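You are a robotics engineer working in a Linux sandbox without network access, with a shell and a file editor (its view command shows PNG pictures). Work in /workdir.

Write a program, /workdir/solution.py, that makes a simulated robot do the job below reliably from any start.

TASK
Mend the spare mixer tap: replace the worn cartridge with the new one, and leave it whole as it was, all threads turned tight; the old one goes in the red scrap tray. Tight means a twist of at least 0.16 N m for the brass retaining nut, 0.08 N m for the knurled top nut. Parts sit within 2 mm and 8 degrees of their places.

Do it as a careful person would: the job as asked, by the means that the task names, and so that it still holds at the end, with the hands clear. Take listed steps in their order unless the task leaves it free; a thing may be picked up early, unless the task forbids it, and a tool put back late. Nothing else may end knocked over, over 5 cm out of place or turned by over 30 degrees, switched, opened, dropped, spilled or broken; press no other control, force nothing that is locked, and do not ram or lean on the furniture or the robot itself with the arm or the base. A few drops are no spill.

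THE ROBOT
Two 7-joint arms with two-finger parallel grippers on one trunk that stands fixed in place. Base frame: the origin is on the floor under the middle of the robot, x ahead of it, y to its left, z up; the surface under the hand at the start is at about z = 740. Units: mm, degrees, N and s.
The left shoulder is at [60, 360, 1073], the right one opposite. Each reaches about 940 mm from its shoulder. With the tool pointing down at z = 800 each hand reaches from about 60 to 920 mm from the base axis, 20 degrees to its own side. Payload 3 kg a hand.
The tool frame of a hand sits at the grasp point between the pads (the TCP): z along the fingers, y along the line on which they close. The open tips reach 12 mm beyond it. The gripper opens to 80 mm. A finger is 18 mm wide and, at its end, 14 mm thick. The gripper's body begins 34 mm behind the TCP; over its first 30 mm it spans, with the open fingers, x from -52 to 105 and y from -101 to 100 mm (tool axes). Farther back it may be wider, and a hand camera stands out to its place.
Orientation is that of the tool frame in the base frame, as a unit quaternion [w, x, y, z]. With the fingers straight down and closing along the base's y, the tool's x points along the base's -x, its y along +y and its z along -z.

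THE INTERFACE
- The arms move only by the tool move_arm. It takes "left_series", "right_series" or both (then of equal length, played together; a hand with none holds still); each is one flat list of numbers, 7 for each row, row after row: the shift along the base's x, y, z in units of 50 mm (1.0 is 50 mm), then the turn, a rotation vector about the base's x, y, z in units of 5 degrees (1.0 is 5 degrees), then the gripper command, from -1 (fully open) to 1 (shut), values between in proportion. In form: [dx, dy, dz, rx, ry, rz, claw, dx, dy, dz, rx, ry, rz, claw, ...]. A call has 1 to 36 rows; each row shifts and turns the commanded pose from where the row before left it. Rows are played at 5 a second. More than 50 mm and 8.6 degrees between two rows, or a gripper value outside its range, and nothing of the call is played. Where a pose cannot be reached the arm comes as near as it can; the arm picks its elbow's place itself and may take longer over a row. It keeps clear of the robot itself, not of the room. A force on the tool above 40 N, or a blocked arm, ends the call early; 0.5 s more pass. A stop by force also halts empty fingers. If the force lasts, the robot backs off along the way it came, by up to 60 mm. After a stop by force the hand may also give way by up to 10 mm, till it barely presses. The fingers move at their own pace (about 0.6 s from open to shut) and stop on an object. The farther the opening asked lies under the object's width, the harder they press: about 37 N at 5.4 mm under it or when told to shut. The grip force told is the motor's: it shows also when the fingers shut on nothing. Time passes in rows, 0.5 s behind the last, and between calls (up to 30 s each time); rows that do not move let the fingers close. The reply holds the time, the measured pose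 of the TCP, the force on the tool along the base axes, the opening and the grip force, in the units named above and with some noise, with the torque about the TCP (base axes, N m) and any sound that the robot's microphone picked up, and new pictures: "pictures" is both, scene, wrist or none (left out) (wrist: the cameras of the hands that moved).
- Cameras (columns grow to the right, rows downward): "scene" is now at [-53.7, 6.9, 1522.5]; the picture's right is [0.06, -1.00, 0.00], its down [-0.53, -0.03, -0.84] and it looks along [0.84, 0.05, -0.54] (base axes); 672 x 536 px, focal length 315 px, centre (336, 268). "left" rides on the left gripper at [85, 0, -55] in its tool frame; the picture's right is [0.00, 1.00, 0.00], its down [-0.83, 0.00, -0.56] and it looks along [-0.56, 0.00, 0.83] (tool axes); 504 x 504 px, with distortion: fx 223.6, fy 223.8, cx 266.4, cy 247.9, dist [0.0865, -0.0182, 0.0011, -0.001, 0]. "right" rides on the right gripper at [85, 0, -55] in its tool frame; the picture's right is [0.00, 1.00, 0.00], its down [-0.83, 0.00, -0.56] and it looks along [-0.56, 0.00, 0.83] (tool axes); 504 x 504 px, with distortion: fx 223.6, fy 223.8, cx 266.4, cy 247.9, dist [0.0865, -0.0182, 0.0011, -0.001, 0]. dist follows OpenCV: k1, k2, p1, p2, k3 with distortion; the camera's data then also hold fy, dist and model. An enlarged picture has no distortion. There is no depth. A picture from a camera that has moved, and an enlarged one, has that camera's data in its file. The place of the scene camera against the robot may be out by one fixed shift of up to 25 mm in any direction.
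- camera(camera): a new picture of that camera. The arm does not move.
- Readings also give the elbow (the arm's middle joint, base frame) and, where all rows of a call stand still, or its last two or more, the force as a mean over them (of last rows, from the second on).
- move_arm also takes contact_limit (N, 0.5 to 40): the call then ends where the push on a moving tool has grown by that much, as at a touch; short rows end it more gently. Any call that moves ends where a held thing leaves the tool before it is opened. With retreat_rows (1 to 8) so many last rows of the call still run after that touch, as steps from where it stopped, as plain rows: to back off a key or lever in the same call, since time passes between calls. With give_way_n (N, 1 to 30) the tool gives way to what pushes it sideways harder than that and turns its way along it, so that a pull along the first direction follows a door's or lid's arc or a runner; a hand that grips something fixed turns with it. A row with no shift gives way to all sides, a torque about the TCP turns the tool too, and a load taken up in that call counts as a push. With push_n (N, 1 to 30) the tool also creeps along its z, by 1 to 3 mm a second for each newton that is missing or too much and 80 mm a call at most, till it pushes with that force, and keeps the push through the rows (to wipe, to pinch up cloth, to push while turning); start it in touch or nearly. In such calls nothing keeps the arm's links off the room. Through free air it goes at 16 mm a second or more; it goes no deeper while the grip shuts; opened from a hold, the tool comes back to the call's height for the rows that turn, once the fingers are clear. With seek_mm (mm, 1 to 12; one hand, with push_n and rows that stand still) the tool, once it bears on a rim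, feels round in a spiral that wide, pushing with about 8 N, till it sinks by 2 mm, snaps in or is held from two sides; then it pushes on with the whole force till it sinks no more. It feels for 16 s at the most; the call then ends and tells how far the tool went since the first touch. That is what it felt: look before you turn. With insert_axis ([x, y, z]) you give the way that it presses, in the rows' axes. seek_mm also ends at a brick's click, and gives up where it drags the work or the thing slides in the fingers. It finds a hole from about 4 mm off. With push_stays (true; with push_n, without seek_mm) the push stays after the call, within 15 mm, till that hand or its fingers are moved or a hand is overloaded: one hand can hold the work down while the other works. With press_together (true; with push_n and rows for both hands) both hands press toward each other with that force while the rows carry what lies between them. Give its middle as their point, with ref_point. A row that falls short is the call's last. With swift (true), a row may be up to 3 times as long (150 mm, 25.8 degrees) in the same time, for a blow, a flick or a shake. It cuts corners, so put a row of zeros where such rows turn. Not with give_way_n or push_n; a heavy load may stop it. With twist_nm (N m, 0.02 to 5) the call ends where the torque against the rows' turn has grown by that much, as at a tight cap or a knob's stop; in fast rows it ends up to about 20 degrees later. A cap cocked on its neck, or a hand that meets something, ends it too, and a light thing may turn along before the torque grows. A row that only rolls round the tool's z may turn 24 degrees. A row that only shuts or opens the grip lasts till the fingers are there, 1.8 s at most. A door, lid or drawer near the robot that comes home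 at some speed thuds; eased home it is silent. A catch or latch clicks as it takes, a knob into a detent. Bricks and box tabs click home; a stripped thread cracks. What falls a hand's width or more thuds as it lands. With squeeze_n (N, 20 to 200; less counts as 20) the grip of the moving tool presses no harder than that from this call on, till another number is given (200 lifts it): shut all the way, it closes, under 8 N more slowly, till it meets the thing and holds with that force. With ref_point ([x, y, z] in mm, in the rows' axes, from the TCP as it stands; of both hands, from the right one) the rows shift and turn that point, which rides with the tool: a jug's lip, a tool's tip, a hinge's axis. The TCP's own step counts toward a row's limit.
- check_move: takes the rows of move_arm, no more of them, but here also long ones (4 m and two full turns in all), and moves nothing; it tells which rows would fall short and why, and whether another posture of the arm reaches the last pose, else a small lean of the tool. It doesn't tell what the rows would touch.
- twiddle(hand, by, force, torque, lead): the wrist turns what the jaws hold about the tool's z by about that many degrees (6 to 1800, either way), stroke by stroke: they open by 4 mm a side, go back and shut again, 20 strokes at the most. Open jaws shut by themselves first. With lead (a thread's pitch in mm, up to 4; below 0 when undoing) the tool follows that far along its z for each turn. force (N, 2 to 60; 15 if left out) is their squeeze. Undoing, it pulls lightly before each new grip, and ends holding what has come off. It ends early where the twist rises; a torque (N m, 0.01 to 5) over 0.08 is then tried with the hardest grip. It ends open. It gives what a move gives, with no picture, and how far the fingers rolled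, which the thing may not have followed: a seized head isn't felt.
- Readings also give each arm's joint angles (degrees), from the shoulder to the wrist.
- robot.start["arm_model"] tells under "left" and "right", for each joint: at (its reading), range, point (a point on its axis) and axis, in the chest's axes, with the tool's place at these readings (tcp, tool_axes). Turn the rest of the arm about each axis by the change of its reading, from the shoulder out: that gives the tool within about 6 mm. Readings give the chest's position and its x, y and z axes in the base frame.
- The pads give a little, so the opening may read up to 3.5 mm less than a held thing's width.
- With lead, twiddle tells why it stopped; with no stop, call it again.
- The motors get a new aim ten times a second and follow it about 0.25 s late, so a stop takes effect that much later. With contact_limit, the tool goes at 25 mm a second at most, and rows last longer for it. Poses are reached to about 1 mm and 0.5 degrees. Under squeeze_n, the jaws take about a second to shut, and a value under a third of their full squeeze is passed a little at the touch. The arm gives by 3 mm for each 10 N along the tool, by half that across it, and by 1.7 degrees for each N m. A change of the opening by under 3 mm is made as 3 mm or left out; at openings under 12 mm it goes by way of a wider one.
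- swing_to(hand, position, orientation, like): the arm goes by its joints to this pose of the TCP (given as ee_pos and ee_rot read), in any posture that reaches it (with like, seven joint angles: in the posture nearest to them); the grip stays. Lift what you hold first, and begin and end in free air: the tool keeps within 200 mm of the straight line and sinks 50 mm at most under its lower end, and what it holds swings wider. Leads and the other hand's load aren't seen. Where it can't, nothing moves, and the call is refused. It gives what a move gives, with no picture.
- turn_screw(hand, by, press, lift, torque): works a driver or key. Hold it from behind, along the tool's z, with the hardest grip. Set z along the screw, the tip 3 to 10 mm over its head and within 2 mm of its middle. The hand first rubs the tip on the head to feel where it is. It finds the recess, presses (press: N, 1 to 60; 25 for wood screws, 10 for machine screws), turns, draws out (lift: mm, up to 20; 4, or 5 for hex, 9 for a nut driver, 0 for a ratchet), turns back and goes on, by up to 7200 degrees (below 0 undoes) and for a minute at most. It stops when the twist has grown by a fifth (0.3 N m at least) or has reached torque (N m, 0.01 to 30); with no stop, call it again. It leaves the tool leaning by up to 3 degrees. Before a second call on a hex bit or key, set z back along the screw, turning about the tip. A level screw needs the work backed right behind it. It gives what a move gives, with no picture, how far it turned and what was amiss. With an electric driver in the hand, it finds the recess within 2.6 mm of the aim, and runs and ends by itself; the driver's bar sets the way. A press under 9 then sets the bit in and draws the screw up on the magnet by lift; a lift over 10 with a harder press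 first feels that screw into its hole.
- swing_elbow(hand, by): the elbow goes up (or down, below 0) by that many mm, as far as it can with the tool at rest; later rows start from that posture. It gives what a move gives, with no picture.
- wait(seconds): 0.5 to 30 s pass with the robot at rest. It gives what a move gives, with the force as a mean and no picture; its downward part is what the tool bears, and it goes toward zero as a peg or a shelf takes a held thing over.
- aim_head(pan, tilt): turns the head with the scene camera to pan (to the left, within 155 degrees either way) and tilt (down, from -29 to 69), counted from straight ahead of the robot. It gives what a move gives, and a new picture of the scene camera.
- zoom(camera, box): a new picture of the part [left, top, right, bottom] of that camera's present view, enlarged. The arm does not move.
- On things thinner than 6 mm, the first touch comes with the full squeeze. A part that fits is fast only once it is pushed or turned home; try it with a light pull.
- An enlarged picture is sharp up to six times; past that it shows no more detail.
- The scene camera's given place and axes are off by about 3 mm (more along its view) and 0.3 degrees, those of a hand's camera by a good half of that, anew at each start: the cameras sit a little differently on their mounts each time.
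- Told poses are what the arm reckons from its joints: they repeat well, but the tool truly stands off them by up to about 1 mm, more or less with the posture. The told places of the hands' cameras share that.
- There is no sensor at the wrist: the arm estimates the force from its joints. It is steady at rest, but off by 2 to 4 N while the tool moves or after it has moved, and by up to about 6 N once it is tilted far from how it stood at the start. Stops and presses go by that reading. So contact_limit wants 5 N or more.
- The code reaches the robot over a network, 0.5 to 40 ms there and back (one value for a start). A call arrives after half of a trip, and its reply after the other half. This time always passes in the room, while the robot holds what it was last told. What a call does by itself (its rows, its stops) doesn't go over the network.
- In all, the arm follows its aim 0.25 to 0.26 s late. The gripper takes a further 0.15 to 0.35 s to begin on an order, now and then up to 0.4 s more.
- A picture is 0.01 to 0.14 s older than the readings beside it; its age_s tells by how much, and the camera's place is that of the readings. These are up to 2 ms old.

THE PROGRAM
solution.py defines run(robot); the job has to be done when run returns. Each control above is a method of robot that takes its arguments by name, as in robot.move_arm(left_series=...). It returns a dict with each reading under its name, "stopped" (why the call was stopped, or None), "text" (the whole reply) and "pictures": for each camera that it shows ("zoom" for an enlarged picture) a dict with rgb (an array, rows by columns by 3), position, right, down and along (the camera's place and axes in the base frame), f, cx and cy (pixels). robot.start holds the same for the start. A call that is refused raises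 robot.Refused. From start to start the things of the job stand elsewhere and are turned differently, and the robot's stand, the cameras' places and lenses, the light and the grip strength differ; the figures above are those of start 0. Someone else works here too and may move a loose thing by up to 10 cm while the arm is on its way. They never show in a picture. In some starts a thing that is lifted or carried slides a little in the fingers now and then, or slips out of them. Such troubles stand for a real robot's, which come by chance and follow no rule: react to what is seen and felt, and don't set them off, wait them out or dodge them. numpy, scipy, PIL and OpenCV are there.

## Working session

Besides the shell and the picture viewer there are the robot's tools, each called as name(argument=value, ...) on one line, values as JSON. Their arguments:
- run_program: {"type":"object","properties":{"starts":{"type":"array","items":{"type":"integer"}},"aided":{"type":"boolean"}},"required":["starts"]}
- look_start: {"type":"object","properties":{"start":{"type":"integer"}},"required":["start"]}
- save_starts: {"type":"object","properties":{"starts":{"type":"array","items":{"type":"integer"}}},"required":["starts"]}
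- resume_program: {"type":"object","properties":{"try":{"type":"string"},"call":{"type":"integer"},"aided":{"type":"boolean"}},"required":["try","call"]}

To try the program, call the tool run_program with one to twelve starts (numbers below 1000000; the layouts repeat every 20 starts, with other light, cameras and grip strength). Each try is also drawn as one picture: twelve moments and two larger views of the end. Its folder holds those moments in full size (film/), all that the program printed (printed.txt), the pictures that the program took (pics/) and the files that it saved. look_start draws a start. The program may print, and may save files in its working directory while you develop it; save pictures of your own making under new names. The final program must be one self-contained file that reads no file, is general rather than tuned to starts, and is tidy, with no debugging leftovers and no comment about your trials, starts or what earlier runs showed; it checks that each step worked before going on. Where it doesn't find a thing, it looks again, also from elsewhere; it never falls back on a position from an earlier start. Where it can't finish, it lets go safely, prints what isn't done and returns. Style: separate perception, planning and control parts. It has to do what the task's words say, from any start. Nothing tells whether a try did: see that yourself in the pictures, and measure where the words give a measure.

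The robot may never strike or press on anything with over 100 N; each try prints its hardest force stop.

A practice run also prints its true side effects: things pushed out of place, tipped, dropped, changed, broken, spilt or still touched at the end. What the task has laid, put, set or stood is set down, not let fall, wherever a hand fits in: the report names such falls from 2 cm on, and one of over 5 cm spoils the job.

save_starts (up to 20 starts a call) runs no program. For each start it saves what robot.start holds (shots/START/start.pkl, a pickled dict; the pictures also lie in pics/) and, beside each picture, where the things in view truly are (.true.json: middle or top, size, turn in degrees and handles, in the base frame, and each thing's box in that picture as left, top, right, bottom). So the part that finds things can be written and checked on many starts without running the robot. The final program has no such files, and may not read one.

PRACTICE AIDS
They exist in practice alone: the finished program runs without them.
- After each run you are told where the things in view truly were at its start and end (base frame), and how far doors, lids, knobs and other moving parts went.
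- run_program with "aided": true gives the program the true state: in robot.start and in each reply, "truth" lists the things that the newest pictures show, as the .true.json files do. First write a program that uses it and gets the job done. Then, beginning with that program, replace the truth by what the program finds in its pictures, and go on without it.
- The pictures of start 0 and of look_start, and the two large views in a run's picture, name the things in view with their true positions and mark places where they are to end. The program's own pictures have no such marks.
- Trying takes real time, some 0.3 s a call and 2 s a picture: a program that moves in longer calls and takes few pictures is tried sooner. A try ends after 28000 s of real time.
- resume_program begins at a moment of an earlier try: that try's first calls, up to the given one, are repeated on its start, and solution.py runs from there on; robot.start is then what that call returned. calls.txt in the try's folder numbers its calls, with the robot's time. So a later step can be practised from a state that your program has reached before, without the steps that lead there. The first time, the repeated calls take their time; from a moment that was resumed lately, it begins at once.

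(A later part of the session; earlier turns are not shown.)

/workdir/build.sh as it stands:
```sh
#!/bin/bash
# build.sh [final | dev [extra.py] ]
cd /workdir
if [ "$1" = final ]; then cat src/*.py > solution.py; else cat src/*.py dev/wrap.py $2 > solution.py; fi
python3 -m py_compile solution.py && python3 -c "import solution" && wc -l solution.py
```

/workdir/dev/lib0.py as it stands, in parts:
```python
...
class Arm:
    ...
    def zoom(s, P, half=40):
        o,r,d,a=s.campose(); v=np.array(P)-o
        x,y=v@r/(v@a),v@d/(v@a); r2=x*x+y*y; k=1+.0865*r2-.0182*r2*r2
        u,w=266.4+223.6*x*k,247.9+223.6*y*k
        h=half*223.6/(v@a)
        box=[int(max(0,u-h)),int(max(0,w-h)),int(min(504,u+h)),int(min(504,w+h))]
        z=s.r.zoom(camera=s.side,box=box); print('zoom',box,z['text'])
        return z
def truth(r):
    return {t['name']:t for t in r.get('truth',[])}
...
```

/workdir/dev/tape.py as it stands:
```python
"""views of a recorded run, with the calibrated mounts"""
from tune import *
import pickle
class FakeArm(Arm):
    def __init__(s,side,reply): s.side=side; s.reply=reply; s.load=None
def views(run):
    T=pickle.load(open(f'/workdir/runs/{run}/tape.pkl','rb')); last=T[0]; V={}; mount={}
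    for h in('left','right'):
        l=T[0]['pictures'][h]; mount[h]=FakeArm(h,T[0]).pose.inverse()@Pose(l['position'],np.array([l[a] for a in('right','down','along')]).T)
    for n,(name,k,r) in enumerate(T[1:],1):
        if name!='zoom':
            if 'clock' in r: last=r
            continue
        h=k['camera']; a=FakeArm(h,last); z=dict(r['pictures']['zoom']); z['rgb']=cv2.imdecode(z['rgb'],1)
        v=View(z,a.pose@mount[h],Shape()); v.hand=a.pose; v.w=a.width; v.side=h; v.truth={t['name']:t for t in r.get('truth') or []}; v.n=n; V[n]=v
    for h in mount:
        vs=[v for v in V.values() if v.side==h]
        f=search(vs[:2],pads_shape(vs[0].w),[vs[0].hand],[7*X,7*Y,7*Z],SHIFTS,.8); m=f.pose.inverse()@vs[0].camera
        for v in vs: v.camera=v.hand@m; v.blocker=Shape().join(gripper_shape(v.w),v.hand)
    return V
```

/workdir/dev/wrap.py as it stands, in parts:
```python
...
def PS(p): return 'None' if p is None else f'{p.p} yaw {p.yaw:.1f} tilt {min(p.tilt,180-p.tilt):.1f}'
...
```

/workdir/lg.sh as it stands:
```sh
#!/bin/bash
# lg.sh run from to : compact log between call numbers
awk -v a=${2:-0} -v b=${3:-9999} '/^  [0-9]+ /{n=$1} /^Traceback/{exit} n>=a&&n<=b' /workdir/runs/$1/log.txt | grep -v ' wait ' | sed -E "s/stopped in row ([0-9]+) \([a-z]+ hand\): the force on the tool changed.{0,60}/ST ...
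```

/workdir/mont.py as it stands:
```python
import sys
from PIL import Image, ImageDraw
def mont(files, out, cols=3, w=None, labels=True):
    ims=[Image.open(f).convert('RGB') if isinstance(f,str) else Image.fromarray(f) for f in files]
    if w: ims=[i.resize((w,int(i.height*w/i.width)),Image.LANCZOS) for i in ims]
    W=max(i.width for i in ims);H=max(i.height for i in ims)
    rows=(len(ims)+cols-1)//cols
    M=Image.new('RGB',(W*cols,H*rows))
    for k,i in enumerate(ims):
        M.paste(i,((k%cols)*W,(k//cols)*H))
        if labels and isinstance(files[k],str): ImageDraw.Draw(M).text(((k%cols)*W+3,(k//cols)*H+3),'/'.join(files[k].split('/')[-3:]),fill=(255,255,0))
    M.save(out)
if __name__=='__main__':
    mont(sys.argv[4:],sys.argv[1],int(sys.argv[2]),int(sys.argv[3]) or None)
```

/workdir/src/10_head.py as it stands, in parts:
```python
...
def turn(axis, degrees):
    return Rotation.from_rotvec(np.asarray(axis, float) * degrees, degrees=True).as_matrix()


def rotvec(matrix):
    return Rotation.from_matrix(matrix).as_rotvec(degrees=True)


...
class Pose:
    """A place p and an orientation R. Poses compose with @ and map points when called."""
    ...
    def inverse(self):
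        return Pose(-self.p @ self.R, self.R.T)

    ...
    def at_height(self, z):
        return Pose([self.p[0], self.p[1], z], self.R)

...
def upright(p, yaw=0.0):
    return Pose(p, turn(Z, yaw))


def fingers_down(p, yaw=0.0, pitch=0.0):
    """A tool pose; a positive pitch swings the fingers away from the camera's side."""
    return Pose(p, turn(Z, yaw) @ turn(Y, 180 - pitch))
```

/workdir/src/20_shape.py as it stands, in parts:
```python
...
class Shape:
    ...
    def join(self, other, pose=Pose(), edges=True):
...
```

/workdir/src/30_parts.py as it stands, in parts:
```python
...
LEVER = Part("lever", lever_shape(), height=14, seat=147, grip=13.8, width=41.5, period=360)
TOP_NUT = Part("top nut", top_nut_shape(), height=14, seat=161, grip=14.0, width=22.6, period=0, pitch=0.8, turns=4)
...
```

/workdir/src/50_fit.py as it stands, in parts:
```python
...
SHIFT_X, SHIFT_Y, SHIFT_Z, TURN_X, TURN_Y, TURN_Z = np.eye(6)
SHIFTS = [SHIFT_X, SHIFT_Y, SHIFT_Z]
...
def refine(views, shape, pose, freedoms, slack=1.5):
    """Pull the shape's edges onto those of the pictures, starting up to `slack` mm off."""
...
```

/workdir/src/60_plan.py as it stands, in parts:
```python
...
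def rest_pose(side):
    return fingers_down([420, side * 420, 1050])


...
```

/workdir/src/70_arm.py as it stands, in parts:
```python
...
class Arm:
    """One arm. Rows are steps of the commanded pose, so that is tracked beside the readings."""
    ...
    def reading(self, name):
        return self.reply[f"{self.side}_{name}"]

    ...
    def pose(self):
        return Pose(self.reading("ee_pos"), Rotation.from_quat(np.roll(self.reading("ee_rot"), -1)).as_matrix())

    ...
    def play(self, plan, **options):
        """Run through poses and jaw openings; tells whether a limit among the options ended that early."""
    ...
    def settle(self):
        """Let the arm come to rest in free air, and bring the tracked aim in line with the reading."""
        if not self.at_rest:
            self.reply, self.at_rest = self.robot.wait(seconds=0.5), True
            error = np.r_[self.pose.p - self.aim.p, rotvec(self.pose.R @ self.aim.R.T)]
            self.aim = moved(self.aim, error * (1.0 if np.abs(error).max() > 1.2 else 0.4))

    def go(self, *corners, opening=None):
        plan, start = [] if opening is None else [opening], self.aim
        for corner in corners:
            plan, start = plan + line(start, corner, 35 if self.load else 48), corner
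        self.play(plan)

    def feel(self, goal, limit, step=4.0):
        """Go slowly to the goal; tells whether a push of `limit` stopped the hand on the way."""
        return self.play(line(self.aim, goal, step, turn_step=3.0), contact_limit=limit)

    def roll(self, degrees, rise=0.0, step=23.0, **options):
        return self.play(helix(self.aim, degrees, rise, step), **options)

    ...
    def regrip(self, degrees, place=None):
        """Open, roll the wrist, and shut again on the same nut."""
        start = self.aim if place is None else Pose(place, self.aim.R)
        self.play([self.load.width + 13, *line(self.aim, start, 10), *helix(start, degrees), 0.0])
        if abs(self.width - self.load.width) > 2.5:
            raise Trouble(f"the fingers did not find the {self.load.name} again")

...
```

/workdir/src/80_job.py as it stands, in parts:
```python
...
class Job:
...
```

View /workdir/tmp/m.png

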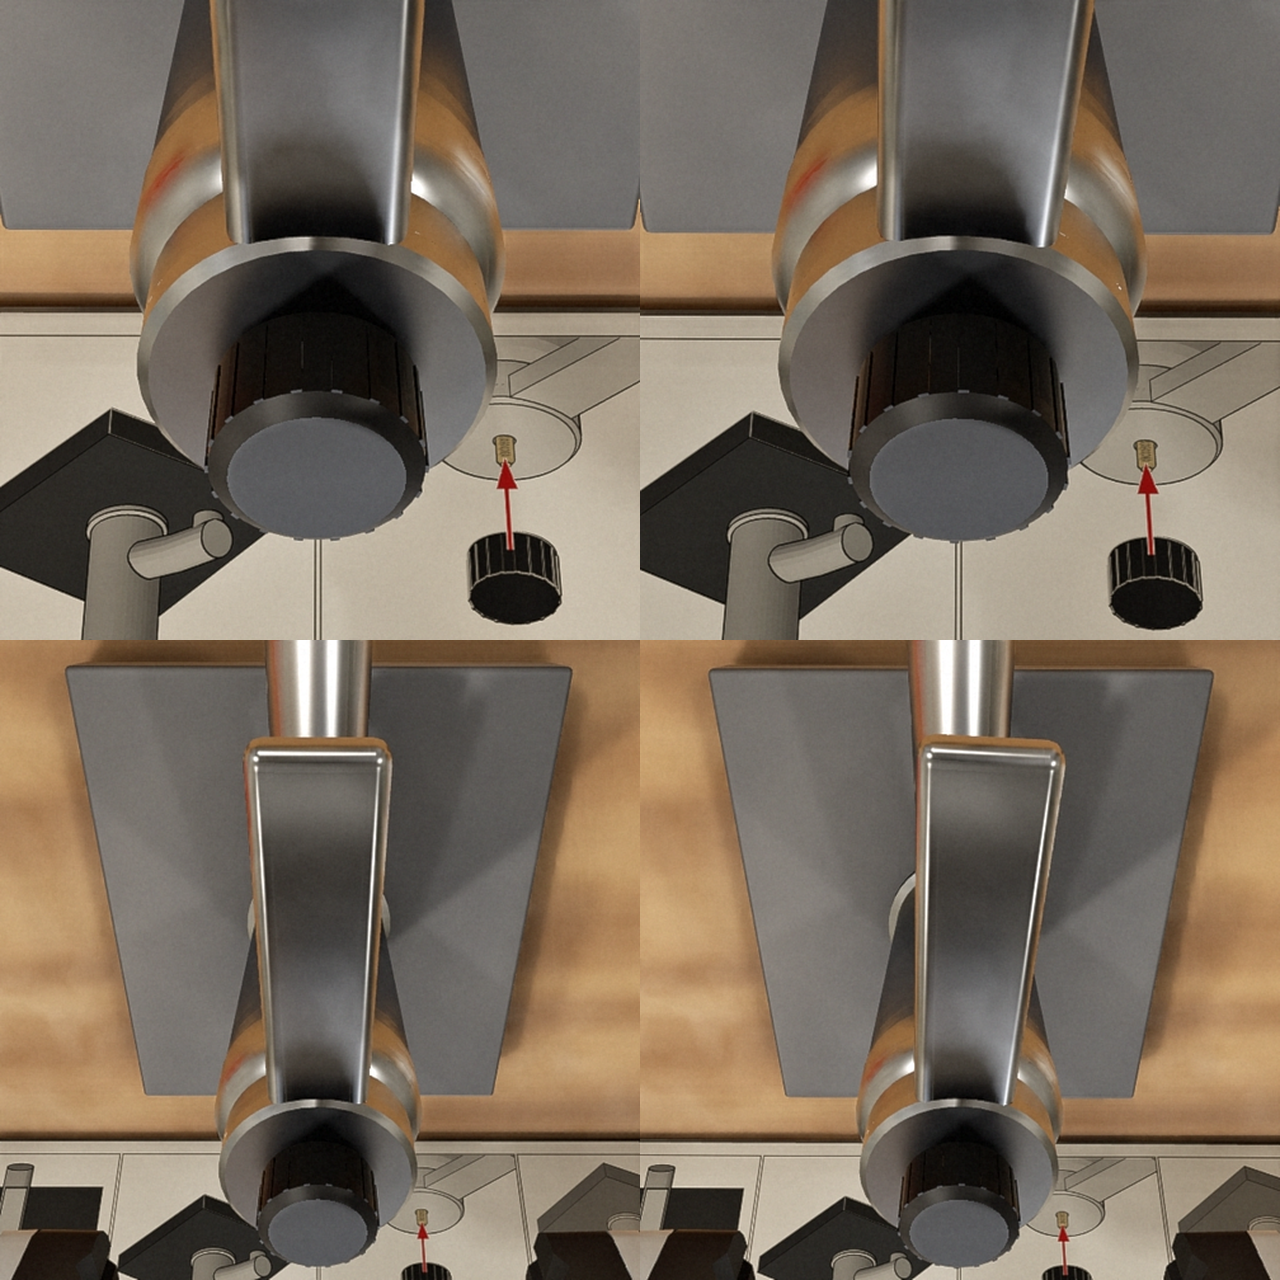

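```bash
cd /workdir && cat > dev/x.py <<'E'
def _run(robot):
    print(robot.start['arm_model']['left']['range'])
    job=Job(robot); l,r=job.arms; z0=734.5
    r.go(rest_pose(-1))
    for pitch in (-25,-45,40,60,80):
        try:
            l.go(fingers_down([540,200,z0+150],0,pitch),opening=40)
            p=np.radians(pitch); h=max(15,52*np.sin(p)-34*np.cos(p),-105*np.sin(p)-34*np.cos(p))
            l.feel(l.aim.at_height(z0+h+25),10,5)
            l.feel(l.aim.at_height(z0+8),6,2); print(pitch,'touch',l.pose.p[2]-z0,'expected',h,l.reading('joint angles'),l.reading('torque'))
            l.go(l.aim.at_height(z0+150))
        except Trouble as e: print(pitch,e,l.reading('joint angles'))
    l.go(fingers_down([480,200,1000],0,0)); r.go(fingers_down([480,-200,1000],0,0))
    for name,arm,poses in (('l',l,[fingers_down([480,100,1000],-90,0),fingers_down([480,60,1000],-90,90)]),('r',r,[Pose([480,-60,1000],turn(X,90)@turn(Y,180))])):
        try:
            arm.go(*poses); print(name,PS(arm.pose),arm.pose.R[:,2],arm.reading('joint angles'))
        except Trouble as e: print(name,e,arm.pose.R[:,2],arm.reading('joint angles'))
    robot.zoom(camera='scene',box=[186,150,486,450])
    robot.camera(camera='left'); robot.camera(camera='right')
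E
./build.sh dev dev/x.py
```

```text
1181 solution.py
```

run_program(starts=[1], aided=true)

```text
start 1: the program ran to its end; ended at 53 s after 22 calls; force stops 0; side effects: none; picture: runs/018_start1/film.png
truly, at the start (base frame, mm): spare mixer tap middle [723.0, 177.0, 799.0], turned -83.0 degrees; new cartridge middle [703.0, 431.0, 781.0], turned -87.0 degrees; tap lever middle [702.0, 174.0, 892.0], turned -83.0 degrees; dome cover middle [734.0, 178.0, 872.0], turned -83.0 degrees; knurled top nut middle [734.0, 178.0, 902.0], turned -83.0 degrees; red scrap tray top [751.0, -114.0, 739.0], turned -81.0 degrees; scrap tray middle [751.0, -114.0, 747.0], turned -81.0 degrees; spares tray middle [703.0, 431.0, 744.0], turned -87.0 degrees
truly, at the end (base frame, mm): spare mixer tap middle [723.0, 177.0, 799.0], turned -83.0 degrees; new cartridge middle [703.0, 431.0, 781.0], turned -87.0 degrees; tap lever middle [702.0, 172.0, 892.0], turned -80.0 degrees; dome cover middle [734.0, 178.0, 872.0], turned -80.0 degrees; knurled top nut middle [734.0, 178.0, 902.0], turned -82.0 degrees; red scrap tray top [751.0, -114.0, 739.0], turned -81.0 degrees; scrap tray middle [751.0, -114.0, 747.0], turned -81.0 degrees
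[[-164.0, 164.0], [-99.0, 99.0], [-164.0, 164.0], [6.0, 174.0], [-164.0, 164.0], [-33.0, 179.0], [-209.0, 119.0]]
-25 touch 15.399999999999977 expected 15 [9.9, 37.4, 6.7, 115.0, 3.3, 51.5, 13.4] [0.03, 0.08, 0.08]
-45 touch 103.60000000000002 expected 50.20458146424486 [7.7, 38.4, 7.5, 99.0, 6.5, 86.5, 12.7] [0.09, 0.01, -0.01]
40 touch 22.299999999999955 expected 15 [99.3, 71.4, -57.5, 132.2, 143.4, 25.9, -66.9] [-0.18, -0.21, -0.01]
60 the left arm was stopped: out of reach [119.7, 98.7, -60.5, 135.8, 163.7, 25.6, -54.0]
80 the left arm was stopped: out of reach [120.6, 98.9, -61.2, 136.4, 164.0, 25.0, -54.1]
l [ 479.5   60.5 1000. ] yaw -89.8 tilt 90.0 [ 0. -1.  0.] [135.3, -17.2, -120.2, 141.7, 95.6, 70.5, -153.6]
r [480.  -59.  999.2] yaw 116.4 tilt 89.8 [0.01 1.   0.  ] [22.4, 9.1, -8.5, 142.1, 103.2, 84.5, -61.8]
lution.py", line 1181, in _run
    robot.camera(camera='left'); robot.camera(camera='right')
    ~~~~~~~~~~~~^^^^^^^^^^^^^^^
  File "solution.py", line 1119, in f
    q=Pose(r[h+'_ee_pos'],Rotation.from_quat(np.roll(r[h+'_ee_rot'],-1)).as_matrix())
           ~^^^^^^^^^^^^^
KeyError: 'right_ee_pos'
```

```bash
cd /workdir && W=170 ./lg.sh 018_start1 0 12; ls runs/018_start1/pics runs/018_start1/film; R=runs/018_start1; python3 mont.py tmp/m.png 3 560 $(ls $R/film/*.png | sed -n '3p;4p;5p;8p') $R/pics/*zoom.png $(ls $R/pics/*left.png | tail -1)
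```

```text
 1 r n9 t 2.4 [420.1 -419.1 1049.1] yaw 0.0 tilt 0.3 q7 -4.1 F [0.5, 1.8, 0.1] Tz 0.05 w 80.0 g 0.0 
 2 l n7 t 4.8 [540.1 200. 884.3] yaw 0.0 tilt 24.8 q7 13.8 F [-0.4, -1.1, 2.4] Tz 0.01 w 40.0 g 0.0 
 3 l n22 cl: 10 t 9.8 [539.8 200. 774.8] yaw -0.0 tilt 25.0 q7 13.4 F [-0.6, 0.4, 0.7] Tz 0.06 w 40.0 g 0.0 
 4 l n16 cl: 6 t 13.5 [540.8 198.9 749.9] yaw -0.1 tilt 24.5 q7 13.4 F [0.3, 0.8, 2.5] Tz 0.08 w 39.9 g 0.1 [the left wrist leant on something, up to 27 N, STOPF 16
 5 l n3 t 14.6 [540. 200.6 883.9] yaw 0.0 tilt 25.0 q7 13.6 F [-1.0, -1.4, -0.9] Tz -0.03 w 40.0 g 0.1 [the left wrist leant on something, up to 4 N]
 6 l n4 t 15.9 [539.2 201.8 884.5] yaw 0.1 tilt 45.4 q7 13.1 F [-0.1, -0.8, 1.2] Tz -0.05 w 40.0 g 0.1 
 7 l n15 cl: 10 t 18.7 [539.5 200.7 839.3] yaw 0.2 tilt 44.9 q7 12.6 F [-1.2, 1.6, 1.2] Tz 0.09 w 40.0 g 0.1 [STOPF 11
 8 l n36 cl: 6 t 19.9 [539.7 201.1 838.1] yaw 0.3 tilt 44.9 q7 12.7 F [-2.2, 0.1, 0.3] Tz -0.01 w 40.0 g 0.0 [STOPF 3
 9 l n1 t 20.6 [539.2 201.8 883.9] yaw 0.3 tilt 45.2 q7 13.1 F [1.0, -0.5, -0.3] Tz -0.06 w 40.0 g 0.1 
 10 l n12 t 25.2 [539.3 200.4 884.8] yaw -0.0 tilt 39.4 q7 -62.4 F [-1.9, -0.1, -0.8] Tz -0.19 w 40.0 g 0.0 
 11 l n22 cl: 10 t 30.1 [539.4 200.6 774. ] yaw 0.0 tilt 39.3 q7 -66.9 F [-1.0, -0.6, -0.5] Tz -0.11 w 40.0 g 0.0 
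 12 l n16 cl: 6 t 32.8 [538.7 200. 756.8] yaw -0.1 tilt 39.0 q7 -66.9 F [-2.6, -0.9, 2.3] Tz -0.01 w 40.0 g 0.1 [STOPF 11
runs/018_start1/film:
00_0s.png
01_10s.png
02_10s.png
03_16s.png
04_25s.png
05_25s.png
06_33s.png
07_33s.png
08_40s.png
09_50s.png
10_50s.png
11_53s.png

runs/018_start1/pics:
000_left.json
000_left.png
000_right.json
000_right.png
000_scene.json
000_scene.png
027_zoom.json
027_zoom.png
028_left.json
028_left.png
```

View /workdir/tmp/m.png

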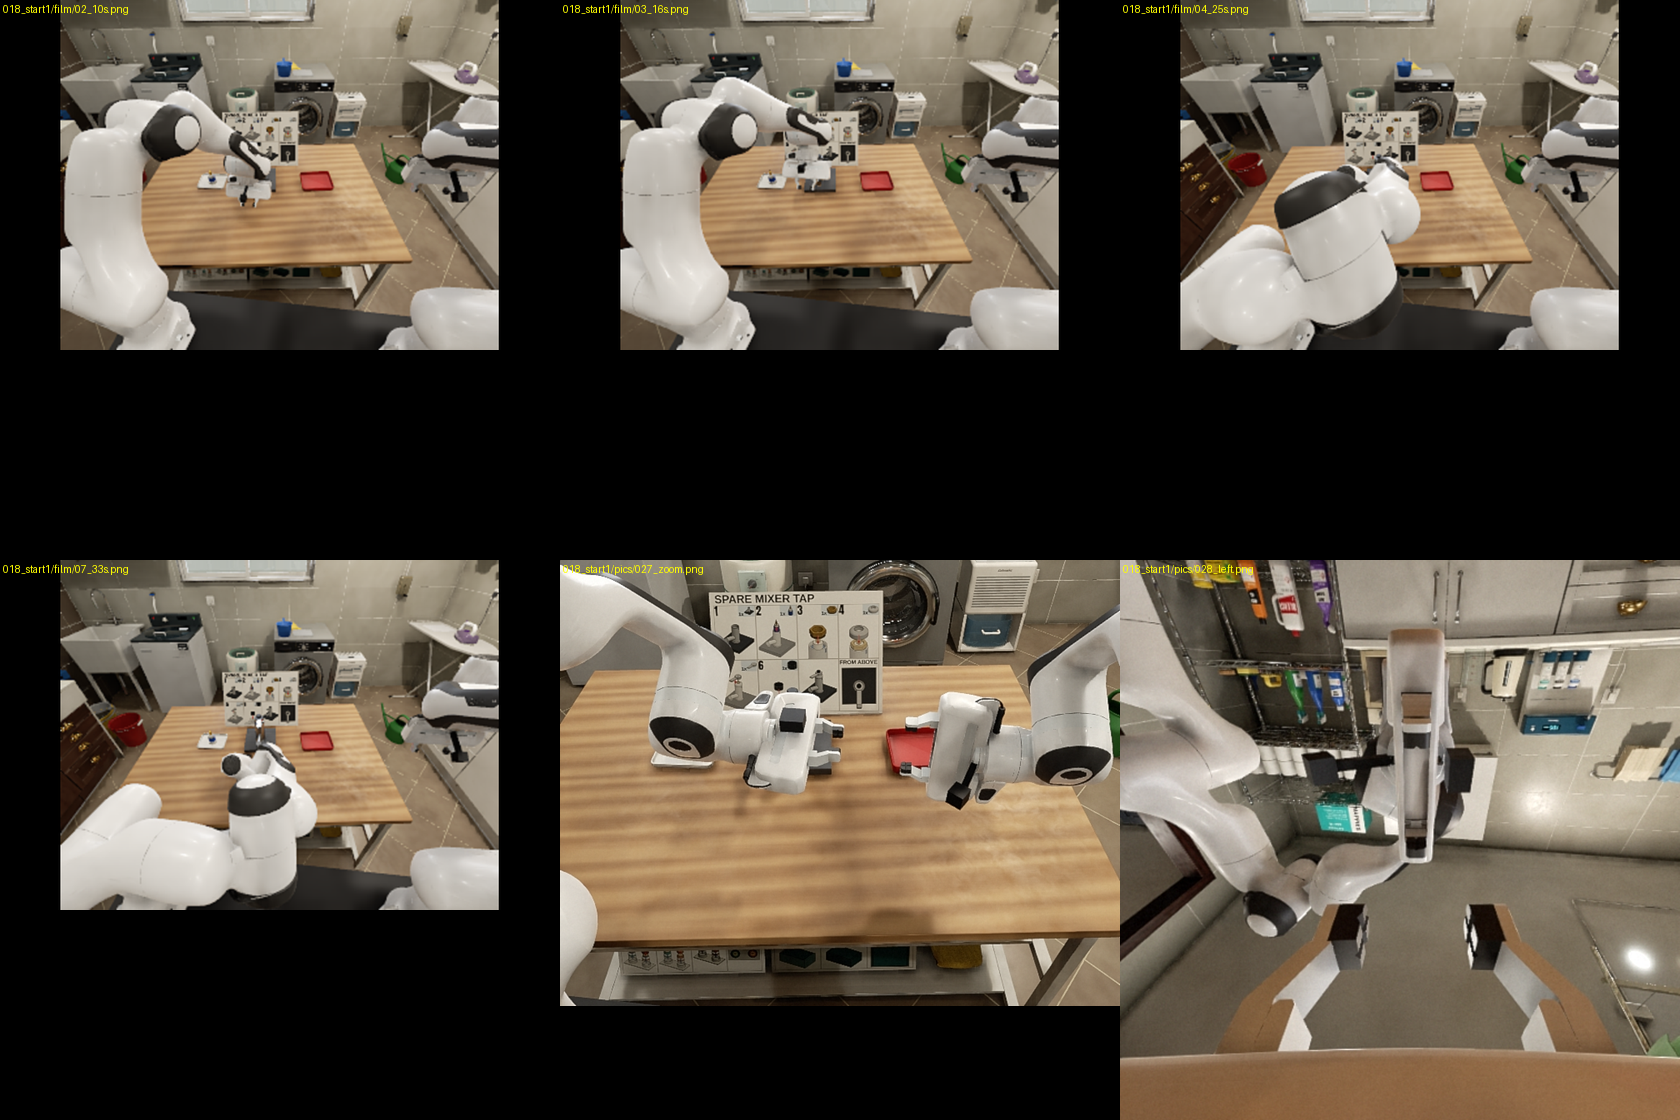

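```bash
cd /workdir && cat > dev/x.py <<'E'
def _run(robot):
    job=Job(robot); l,r=job.arms; z0=734.5
    r.go(rest_pose(-1))
    l.go(fingers_down([450,200,z0+250],-90,0),opening=40)
    for pitch,h in ((-25,15),(-45,50),(45,15),(60,28),(75,42),(90,52)):
        try:
            l.go(fingers_down([450,200,z0+h+70],-90,pitch))
            l.feel(l.aim.at_height(z0+h+30),10,5); l.settle()
            l.feel(l.aim.at_height(z0+8),8,2); print(pitch,'touch',l.pose.p[2]-z0,'expected',h,l.reading('joint angles'),l.reading('elbow'),l.reading('torque'),l.reading('ft_force'),[x for x in l.reply['text'].split('\n') if 'leant' in x])
            if pitch in(60,90): robot.zoom(camera='scene',box=[186,150,486,450])
            l.go(l.aim.at_height(z0+150))
        except Trouble as e: print(pitch,e,l.reading('joint angles'))
    l.go(fingers_down([450,200,z0+250],-90,0),fingers_down([450,200,z0+250],0,0)); print(l.reading('joint angles'))
E
./build.sh dev dev/x.py
```

```text
1175 solution.py
```

run_program(starts=[1], aided=true)

```text
start 1: the program ran to its end; ended at 62 s after 35 calls; force stops 0; side effects: none; picture: runs/019_start1/film.png
truly, at the start (base frame, mm): spare mixer tap middle [723.0, 177.0, 799.0], turned -83.0 degrees; new cartridge middle [703.0, 431.0, 781.0], turned -87.0 degrees; tap lever middle [702.0, 174.0, 892.0], turned -83.0 degrees; dome cover middle [734.0, 178.0, 872.0], turned -83.0 degrees; knurled top nut middle [734.0, 178.0, 902.0], turned -83.0 degrees; red scrap tray top [751.0, -114.0, 739.0], turned -81.0 degrees; scrap tray middle [751.0, -114.0, 747.0], turned -81.0 degrees; spares tray middle [703.0, 431.0, 744.0], turned -87.0 degrees
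truly, at the end (base frame, mm): spare mixer tap middle [723.0, 177.0, 799.0], turned -83.0 degrees; new cartridge middle [703.0, 431.0, 781.0], turned -87.0 degrees; tap lever middle [702.0, 174.0, 892.0], turned -83.0 degrees; dome cover middle [734.0, 178.0, 872.0], turned -83.0 degrees; knurled top nut middle [734.0, 178.0, 902.0], turned -83.0 degrees; red scrap tray top [751.0, -114.0, 739.0], turned -81.0 degrees; spares tray middle [703.0, 431.0, 744.0], turned -87.0 degrees
-25 touch 15.399999999999977 expected 15 [22.5, 26.3, 3.6, 138.3, -44.7, 35.6, -23.0] [256.1, 272.8, 1319.9] [0.02, -0.03, -0.09] [-1.3, -1.5, 2.2] []
-45 touch 15.5 expected 50 [26.9, 33.0, 7.1, 128.5, -47.8, 59.4, -15.6] [269.8, 242.0, 1293.1] [0.12, -0.09, -0.2] [-1.8, -1.5, 0.8] []
45 touch 33.10000000000002 expected 15 [-12.4, 25.8, 23.2, 143.5, 82.6, 34.6, -160.7] [268.0, 371.9, 1325.0] [-0.21, -0.12, 0.12] [-1.3, 1.5, 0.1] []
60 touch 59.60000000000002 expected 28 [-16.9, 25.3, 20.1, 143.7, 82.3, 51.9, -164.7] [265.0, 392.1, 1326.1] [-0.04, 0.04, 0.02] [-1.7, 0.6, 1.3] []
75 touch 87.89999999999998 expected 42 [-21.5, 27.9, 18.1, 142.1, 79.6, 68.3, -167.2] [271.0, 416.0, 1316.0] [0.15, 0.1, -0.03] [-1.8, -0.9, 2.2] []
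90 touch 109.39999999999998 expected 52 [-25.8, 33.6, 17.6, 139.2, 77.6, 82.4, -169.8] [287.0, 441.9, 1293.1] [0.42, 0.13, 0.0] [-1.6, 0.8, 5.7] []
[-38.1, -28.7, 60.8, 147.2, 32.0, 51.9, -1.3]
```

```bash
cd /workdir && cat > dev/x.py <<'E'
def _run(robot):
    job=Job(robot); l,r=job.arms; z0=734.5
    r.go(rest_pose(-1)); l.go(rest_pose(1))
    for arm,x,cases in((l,480,((-55,25),(-65,33),(-75,42),(-90,52))),(r,560,((-65,33),(-80,45)))):
      s=arm.sign; yaw=90*s; y=200*s
      arm.go(fingers_down([x,y,z0+250],yaw*.7,-20),opening=40)
      for pitch,h in cases:
        try:
            arm.go(fingers_down([x,y,z0+h+70],yaw,pitch))
            arm.feel(arm.aim.at_height(z0+h+20),10,5); arm.settle()
            arm.feel(arm.aim.at_height(z0+8),8,2); print(pitch,'touch',arm.pose.p[2]-z0,'expected',h,arm.reading('joint angles'),arm.reading('elbow'),[x for x in arm.reply['text'].split('\n') if 'leant' in x])
            arm.go(arm.aim.at_height(z0+150))
        except Trouble as e: print(pitch,e,arm.reading('joint angles'))
      arm.go(rest_pose(s)); print(arm.reading('joint angles'))
E
./build.sh dev dev/x.py
```

```text
1176 solution.py
```

run_program(starts=[1], aided=true)

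```text
start 1: the program ran to its end; ended at 73 s after 36 calls; force stops 0; side effects: none; picture: runs/020_start1/film.png
truly, at the start (base frame, mm): spare mixer tap middle [723.0, 177.0, 799.0], turned -83.0 degrees; new cartridge middle [703.0, 431.0, 781.0], turned -87.0 degrees; tap lever middle [702.0, 174.0, 892.0], turned -83.0 degrees; dome cover middle [734.0, 178.0, 872.0], turned -83.0 degrees; knurled top nut middle [734.0, 178.0, 902.0], turned -83.0 degrees; red scrap tray top [751.0, -114.0, 739.0], turned -81.0 degrees; scrap tray middle [751.0, -114.0, 747.0], turned -81.0 degrees; spares tray middle [703.0, 431.0, 744.0], turned -87.0 degrees
truly, at the end (base frame, mm): spare mixer tap middle [723.0, 177.0, 799.0], turned -83.0 degrees; new cartridge middle [703.0, 431.0, 781.0], turned -87.0 degrees; tap lever middle [702.0, 174.0, 892.0], turned -83.0 degrees; dome cover middle [734.0, 178.0, 872.0], turned -83.0 degrees; knurled top nut middle [734.0, 178.0, 902.0], turned -83.0 degrees; red scrap tray top [751.0, -114.0, 739.0], turned -81.0 degrees; spares tray middle [703.0, 431.0, 744.0], turned -87.0 degrees
-55 touch 17.100000000000023 expected 25 [-2.0, 32.1, 7.4, 136.0, 84.8, 51.0, 15.2] [297.1, 357.1, 1297.1] []
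-65 touch 28.5 expected 33 [-5.4, 34.2, 6.5, 134.7, 83.6, 61.9, 13.0] [304.8, 373.9, 1287.9] []
-75 touch 38.89999999999998 expected 42 [-8.9, 37.3, 6.2, 133.0, 82.9, 72.0, 10.4] [315.2, 391.0, 1275.1] []
-90 touch 52.700000000000045 expected 52 [-13.7, 44.2, 6.7, 128.4, 80.4, 86.9, 8.1] [333.8, 417.1, 1241.8] []
[-14.4, -31.3, 4.6, 152.4, 2.9, 59.2, -12.1]
-65 touch 28.0 expected 33 [-5.2, 40.2, 6.5, 121.3, 79.7, 62.1, 21.4] [326.1, -375.0, 1262.0] []
-80 touch 43.799999999999955 expected 45 [-10.9, 45.1, 7.5, 118.1, 80.1, 77.0, 17.9] [338.9, -402.0, 1237.8] []
[-12.4, -31.1, 2.8, 152.4, 1.5, 59.1, -10.8]
```

```bash
cd /workdir && python3 - <<'E'
import pickle
T=pickle.load(open('runs/017_start1/tape.pkl','rb'))
for t in T[0]['truth']: print(t)
for n,(nm,k,r) in enumerate(T[1:],1):
    for t in r.get('truth') or []:
        if ('top nut' in t['name'] and n in(17,36,243,251,253,277,278)) or ('brass' in t['name'] and n in (76,93,161,171,193)): print(n,t['name'],t['centre'],t['yaw'],t['tilt'])
import numpy as np
print(np.std([r['right_torque'] for nm,k,r in T[140:] if 'right_torque' in r],0),np.std([r['right_ft_force'] for nm,k,r in T[140:] if 'right_torque' in r],0))
E
```

```text
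{'name': 'spare mixer tap', 'centre': [723.0, 177.0, 799.0], 'size': [160.0, 192.0, 128.0], 'yaw': -83.0, 'tilt': 0, 'foot_top_z': [735.0, 863.0]}
{'name': 'new cartridge', 'centre': [703.0, 431.0, 781.0], 'size': [35.0, 35.0, 82.0], 'yaw': -87.0, 'tilt': 0, 'foot_top_z': [740.0, 822.0]}
{'name': 'tap lever', 'centre': [702.0, 174.0, 892.0], 'size': [42.0, 106.0, 23.0], 'yaw': -83.0, 'tilt': 2, 'foot_top_z': [879.0, 905.0]}
{'name': 'dome cover', 'centre': [734.0, 178.0, 872.0], 'size': [49.0, 49.0, 18.0], 'yaw': -83.0, 'tilt': 0, 'foot_top_z': [863.0, 881.0]}
{'name': 'knurled top nut', 'centre': [734.0, 178.0, 902.0], 'size': [23.0, 23.0, 14.0], 'yaw': -83.0, 'tilt': 0, 'foot_top_z': [896.0, 909.0]}
{'name': 'red scrap tray', 'top': [751.0, -114.0, 739.0], 'size': [150.0, 120.0], 'yaw': -81.0}
{'name': 'scrap tray', 'centre': [751.0, -114.0, 747.0], 'size': [160.0, 130.0, 25.0], 'yaw': -81.0, 'tilt': 0, 'foot_top_z': [735.0, 760.0]}
{'name': 'spares tray', 'centre': [703.0, 431.0, 744.0], 'size': [140.0, 110.0, 18.0], 'yaw': -87.0, 'tilt': 0, 'foot_top_z': [735.0, 753.0]}
17 knurled top nut [734.0, 178.0, 902.0] -83.0 0
36 knurled top nut [546.0, 67.0, 770.0] -81.0 0
76 brass retaining nut [734.0, 178.0, 866.0] -83.0 0
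93 brass retaining nut [555.0, -9.0, 769.0] -83.0 0
161 brass retaining nut [555.0, -9.0, 744.0] -83.0 0
171 brass retaining nut [714.0, 226.0, 927.0] -83.0 0
193 brass retaining nut [734.0, 178.0, 866.0] -85.0 0
243 knurled top nut [547.0, 66.0, 742.0] -80.0 0
251 knurled top nut [713.0, 226.0, 933.0] -80.0 0
253 knurled top nut [713.0, 226.0, 933.0] -80.0 0
277 knurled top nut [734.0, 178.0, 902.0] 64.0 0
278 knurled top nut [734.0, 178.0, 902.0] 64.0 0
[0.13845056 0.09175905 0.07671117] [0.84707013 1.00609295 0.79775983]
```

```bash
cd /workdir && cat > dev/n3.py <<'E'
from tape import *
V=views('017_start1')
tap=upright([734.2,178.2,734.8],6.7)
for n,m in ((17,16),(278,277)):
    v=V[n]; print(v.hand.p)
    a=refine([v],TOP_NUT.shape,tap@Pose(161*Z),SHIFTS); 
    v.blocker.join(TOP_NUT.shape,a.pose)
    b=refine([v,V[m]],LEVER.shape,tap@Pose(147*Z,turn(Z,-3*(n>100))@turn(Y,-2)),SHIFTS+[TURN_X,TURN_Y,TURN_Z])
    print(n,tap.inverse()(a.pose.p),a.score,tap.inverse()(b.pose.p),rotvec(tap.R.T@b.pose.R),b.score,v.truth['tap lever'],v.truth['knurled top nut'])
E
python3 dev/n3.py; ls runs/012_start0 runs/011_start0; tail -5 runs/017_start1/calls.txt
```

```text
[719.1 177.3 938.5]
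17 [  0.2    0.24 160.19] 0.7701913714408875 [ -0.11   0.25 146.74] [-0.01 -1.87  0.3 ] 0.7450627684593201 {'name': 'tap lever', 'centre': [702.0, 174.0, 892.0], 'size': [42.0, 106.0, 23.0], 'yaw': -83.0, 'tilt': 2, 'foot_top_z': [879.0, 905.0]} {'name': 'knurled top nut', 'centre': [734.0, 178.0, 902.0], 'size': [23.0, 23.0, 14.0], 'yaw': -83.0, 'tilt': 0, 'foot_top_z': [896.0, 909.0]}
[719.2 176.4 938.4]
278 [  0.29   0.02 159.92] 0.7491304874420166 [ -0.67  -0.09 146.64] [-0.19 -1.42 -2.67] 0.7609062790870667 {'name': 'tap lever', 'centre': [701.0, 175.0, 892.0], 'size': [42.0, 106.0, 23.0], 'yaw': -86.0, 'tilt': 1, 'foot_top_z': [879.0, 905.0]} {'name': 'knurled top nut', 'centre': [734.0, 178.0, 902.0], 'size': [23.0, 23.0, 14.0], 'yaw': 64.0, 'tilt': 0, 'foot_top_z': [896.0, 909.0]}
runs/011_start0:
calls.txt
film
film.png
pics
printed.txt
solution.py

runs/012_start0:
calls.txt
film
film.png
pics
printed.txt
solution.py
275 500.7 s move_arm
276 501.7 s wait
277 501.8 s zoom
278 502.0 s zoom
279 504.6 s move_arm
```

```bash
cd /workdir && cat > dev/x.py <<'E'
def _run(robot):
    a=Arm(robot,'left'); a.opening=0; R=robot.r
    def tz(n=8): return np.mean([R.wait(seconds=0.5)['left_torque'][2] for _ in range(n)])
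    def yaw():
        return [(t['yaw']) for t in R.zoom(camera='left',box=[200,200,330,330])['truth'] if 'top nut' in t['name']]
    a.play([0.0],squeeze_n=200); print('start',tz(),yaw()); tot=1179
    for d in [80,60,40,30,30,20,20,20,20,30,30,30,30,30]:
        a.roll(-d,step=8); tot+=d; h=a.reply.get('heard'); t=tz(); print(tot,round(t,3),yaw(),round(a.pose.yaw),h)
        if abs(t)>0.22: break
    a.play([36.]); print('open',tz(16),yaw()); a.play([0.]); print('shut',tz(),yaw())
    for d in [3,3,4,5,10,20,30,40]:
        a.roll(d,step=3); print(d,round(tz(),3),yaw(),round(a.pose.yaw))
E
./build.sh dev dev/x.py
```

```text
1174 solution.py
```

resume_program(try="017_start1", call=268, aided=true)

```text
start 1: the program ran to its end; ended at 551 s after 81 calls; force stops 0; side effects: bt knob is still touched; picture: runs/021_start1/film.png
truly, at the start (base frame, mm): spare mixer tap middle [723.0, 177.0, 799.0], turned -83.0 degrees; new cartridge middle [703.0, 431.0, 781.0], turned -87.0 degrees; tap lever middle [702.0, 174.0, 892.0], turned -83.0 degrees; dome cover middle [734.0, 178.0, 872.0], turned -83.0 degrees; knurled top nut middle [734.0, 178.0, 902.0], turned -83.0 degrees; red scrap tray top [751.0, -114.0, 739.0], turned -81.0 degrees; scrap tray middle [751.0, -114.0, 747.0], turned -81.0 degrees; spares tray middle [703.0, 431.0, 744.0], turned -87.0 degrees
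truly, at the end (base frame, mm): spare mixer tap middle [723.0, 176.0, 799.0], turned -83.0 degrees; new cartridge middle [734.0, 177.0, 862.0], turned -85.0 degrees; tap lever middle [701.0, 175.0, 892.0], turned -86.0 degrees; dome cover middle [734.0, 178.0, 872.0], turned -83.0 degrees; knurled top nut middle [734.0, 178.0, 903.0], turned -111.0 degrees; worn cartridge middle [751.0, -114.0, 780.0], turned -83.0 degrees; red scrap tray top [751.0, -114.0, 739.0], turned -81.0 degrees; leaflet middle [956.0, 204.0, 868.0], turned -83.0 degrees; spares tray middle [703.0, 431.0, 744.0], turned -87.0 degrees; scrap tray middle [751.0, -114.0, 747.0], turned -81.0 degrees
start 0.02375 [178.0]
1259 -0.029 [98.0] -50 None
1319 0.012 [37.0] -110 None
1359 -0.005 [-3.0] -150 None
1389 -0.062 [-33.0] 180 None
1419 -0.122 [-63.0] 150 None
1439 -0.06 [-83.0] 130 None
1459 0.045 [-103.0] 110 None
return self.play(helix(self.aim, degrees, rise, step), **options)
           ~~~~~~~~~^^^^^^^^^^^^^^^^^^^^^^^^^^^^^^^^^^^^^^^^^^^^^^^^^
  File "solution.py", line 786, in play
    raise Trouble(f"the {self.side} arm was stopped: {stopped}")
<run_path>.Trouble: the left arm was stopped: out of reach
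```

```bash
cd /workdir && cat > dev/x.py <<'E'
def _run(robot):
    a=Arm(robot,'left'); a.opening=0; R=robot.r
    def tz(n=10): return round(np.mean([R.wait(seconds=0.5)['left_torque'][2] for _ in range(n)]),3)
    def yaw():
        return [(t['yaw']) for t in R.zoom(camera='left',box=[200,200,330,330])['truth'] if 'top nut' in t['name']]
    a.load=TOP_NUT; a.load_width=22.6
    a.roll(-213); a.regrip(240)
    a.reply=R.twiddle(hand='left',by=700,force=15,torque=0.14,lead=.8); a.aim=a.pose; print(a.reply['text'][-100:].split('\n'),yaw(),a.wrist)
    a.load=None; a.opening=36; a.roll(-40-a.wrist); print('open',tz(20))
    a.play([0.0],squeeze_n=200); print('shut',tz(20),yaw(),round(a.pose.yaw,1))
    for d in [1,1,1,2,3,5,10,20]:
        a.roll(d,step=3); print(d,tz(),yaw(),round(a.pose.yaw,1))
    for d in [25,10,4,3,3,4,10,30]:
        a.roll(-d,step=3); h=a.reply.get('heard'); print(-d,tz(),yaw(),round(a.pose.yaw,1),h)
    a.play([36.]); print('open',tz(20),yaw()); a.play([0.])
    for d in [1,1,1,2,3,5,10]:
        a.roll(d,step=3); print(d,tz(),yaw(),round(a.pose.yaw,1))
E
./build.sh dev dev/x.py
```

```text
1179 solution.py
```

resume_program(try="017_start1", call=268, aided=true)

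```text
start 1: the program ran to its end; ended at 833 s after 346 calls; force stops 0; side effects: bt knob is still touched; picture: runs/022_start1/film.png
truly, at the start (base frame, mm): spare mixer tap middle [723.0, 177.0, 799.0], turned -83.0 degrees; new cartridge middle [703.0, 431.0, 781.0], turned -87.0 degrees; tap lever middle [702.0, 174.0, 892.0], turned -83.0 degrees; dome cover middle [734.0, 178.0, 872.0], turned -83.0 degrees; knurled top nut middle [734.0, 178.0, 902.0], turned -83.0 degrees; red scrap tray top [751.0, -114.0, 739.0], turned -81.0 degrees; scrap tray middle [751.0, -114.0, 747.0], turned -81.0 degrees; spares tray middle [703.0, 431.0, 744.0], turned -87.0 degrees
truly, at the end (base frame, mm): spare mixer tap middle [723.0, 176.0, 799.0], turned -83.0 degrees; tap lever middle [701.0, 175.0, 892.0], turned -85.0 degrees; dome cover middle [734.0, 178.0, 872.0], turned -83.0 degrees; knurled top nut middle [734.0, 178.0, 902.0], turned 80.0 degrees; worn cartridge middle [751.0, -114.0, 780.0], turned -83.0 degrees; red scrap tray top [751.0, -114.0, 739.0], turned -81.0 degrees; leaflet middle [956.0, 204.0, 868.0], turned -83.0 degrees; spares tray middle [703.0, 431.0, 744.0], turned -87.0 degrees; scrap tray middle [751.0, -114.0, 747.0], turned -81.0 degrees
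[' 41.8]', 'fingers rolled: 235.0', 'strokes: 4', 'stopped: the twist at the wrist rose to the torque asked for'] [60.0] -121.6
open -0.066
shut -0.002 [60.0] -65.9
1 -0.038 [60.0] -65.3
1 -0.102 [61.0] -64.3
1 -0.169 [61.0] -63.2
2 -0.225 [63.0] -61.2
3 -0.102 [66.0] -58.2
5 -0.04 [71.0] -53.2
10 -0.042 [81.0] -42.9
20 -0.1 [101.0] -23.0
-25 -0.01 [76.0] -47.8 None
-10 0.0 [66.0] -57.6 None
-4 0.065 [63.0] -61.6 None
-3 0.056 [59.0] -64.8 None
-3 0.194 [57.0] -67.6 None
-4 0.142 [57.0] -71.5 None
-10 0.04 [57.0] -81.5 None
-30 0.157 [57.0] -111.4 None
open -0.024 [57.0]
1 -0.091 [58.0] -110.9
1 -0.11 [59.0] -110.3
1 -0.228 [60.0] -109.2
2 -0.126 [62.0] -107.2
3 -0.164 [64.0] -104.3
5 -0.103 [69.0] -99.2
10 0.023 [80.0] -89.1
```

```bash
cd /workdir && cat > dev/x.py <<'E'
def _run(robot):
    a=Arm(robot,'left'); a.opening=0; R=robot.r
    def yaw():
        return [(t['yaw']) for t in R.zoom(camera='left',box=[200,200,330,330])['truth'] if 'top nut' in t['name']]
    a.play([0.0],squeeze_n=200)
    for k in (dict(by=300,force=15,torque=0.3),dict(by=700,force=15,torque=0.3),dict(by=700,force=15,torque=0.3),dict(by=200,force=60,torque=0.6),dict(by=200,force=15,torque=0.12)):
        a.reply=R.twiddle(hand='left',lead=.8,**k); print(k,a.reply['clock'],a.reply['text'].split('head pan')[1].split('\n')[1:],yaw(),a.wrist)
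E
./build.sh dev dev/x.py
```

```text
1169 solution.py
```

resume_program(try="017_start1", call=268, aided=true)

```text
start 1: the program ran to its end; ended at 612 s after 11 calls; force stops 0; side effects: none; picture: runs/023_start1/film.png
truly, at the start (base frame, mm): spare mixer tap middle [723.0, 177.0, 799.0], turned -83.0 degrees; new cartridge middle [703.0, 431.0, 781.0], turned -87.0 degrees; tap lever middle [702.0, 174.0, 892.0], turned -83.0 degrees; dome cover middle [734.0, 178.0, 872.0], turned -83.0 degrees; knurled top nut middle [734.0, 178.0, 902.0], turned -83.0 degrees; red scrap tray top [751.0, -114.0, 739.0], turned -81.0 degrees; scrap tray middle [751.0, -114.0, 747.0], turned -81.0 degrees; spares tray middle [703.0, 431.0, 744.0], turned -87.0 degrees
truly, at the end (base frame, mm): spare mixer tap middle [723.0, 176.0, 799.0], turned -83.0 degrees; tap lever middle [701.0, 175.0, 892.0], turned -86.0 degrees; dome cover middle [734.0, 178.0, 872.0], turned -83.0 degrees; knurled top nut middle [734.0, 178.0, 902.0], turned 60.0 degrees; worn cartridge middle [751.0, -114.0, 780.0], turned -83.0 degrees; red scrap tray top [751.0, -114.0, 739.0], turned -81.0 degrees; leaflet middle [956.0, 204.0, 868.0], turned -83.0 degrees; spares tray middle [703.0, 431.0, 744.0], turned -87.0 degrees; scrap tray middle [751.0, -114.0, 747.0], turned -81.0 degrees
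{'by': 300, 'force': 15, 'torque': 0.3} 490.1 ['fingers rolled: 300.0', 'strokes: 3'] [-123.0] -68.2
{'by': 700, 'force': 15, 'torque': 0.3} 517.6 ['fingers rolled: 207.0', 'strokes: 4', 'stopped: the twist at the wrist rose to the torque asked for'] [58.0] -93.3
{'by': 700, 'force': 15, 'torque': 0.3} 590.6 ['fingers rolled: 563.0', 'strokes: 8', 'stopped: the twist at the wrist rose to the torque asked for'] [58.0] 34.5
{'by': 200, 'force': 60, 'torque': 0.6} 600.5 ['fingers rolled: 200.0', 'strokes: 2'] [57.0] -150.5
{'by': 200, 'force': 15, 'torque': 0.12} 612.2 ['fingers rolled: 1.0', 'strokes: 2', 'stopped: the twist at the wrist rose to the torque asked for'] [60.0] -152.8
```

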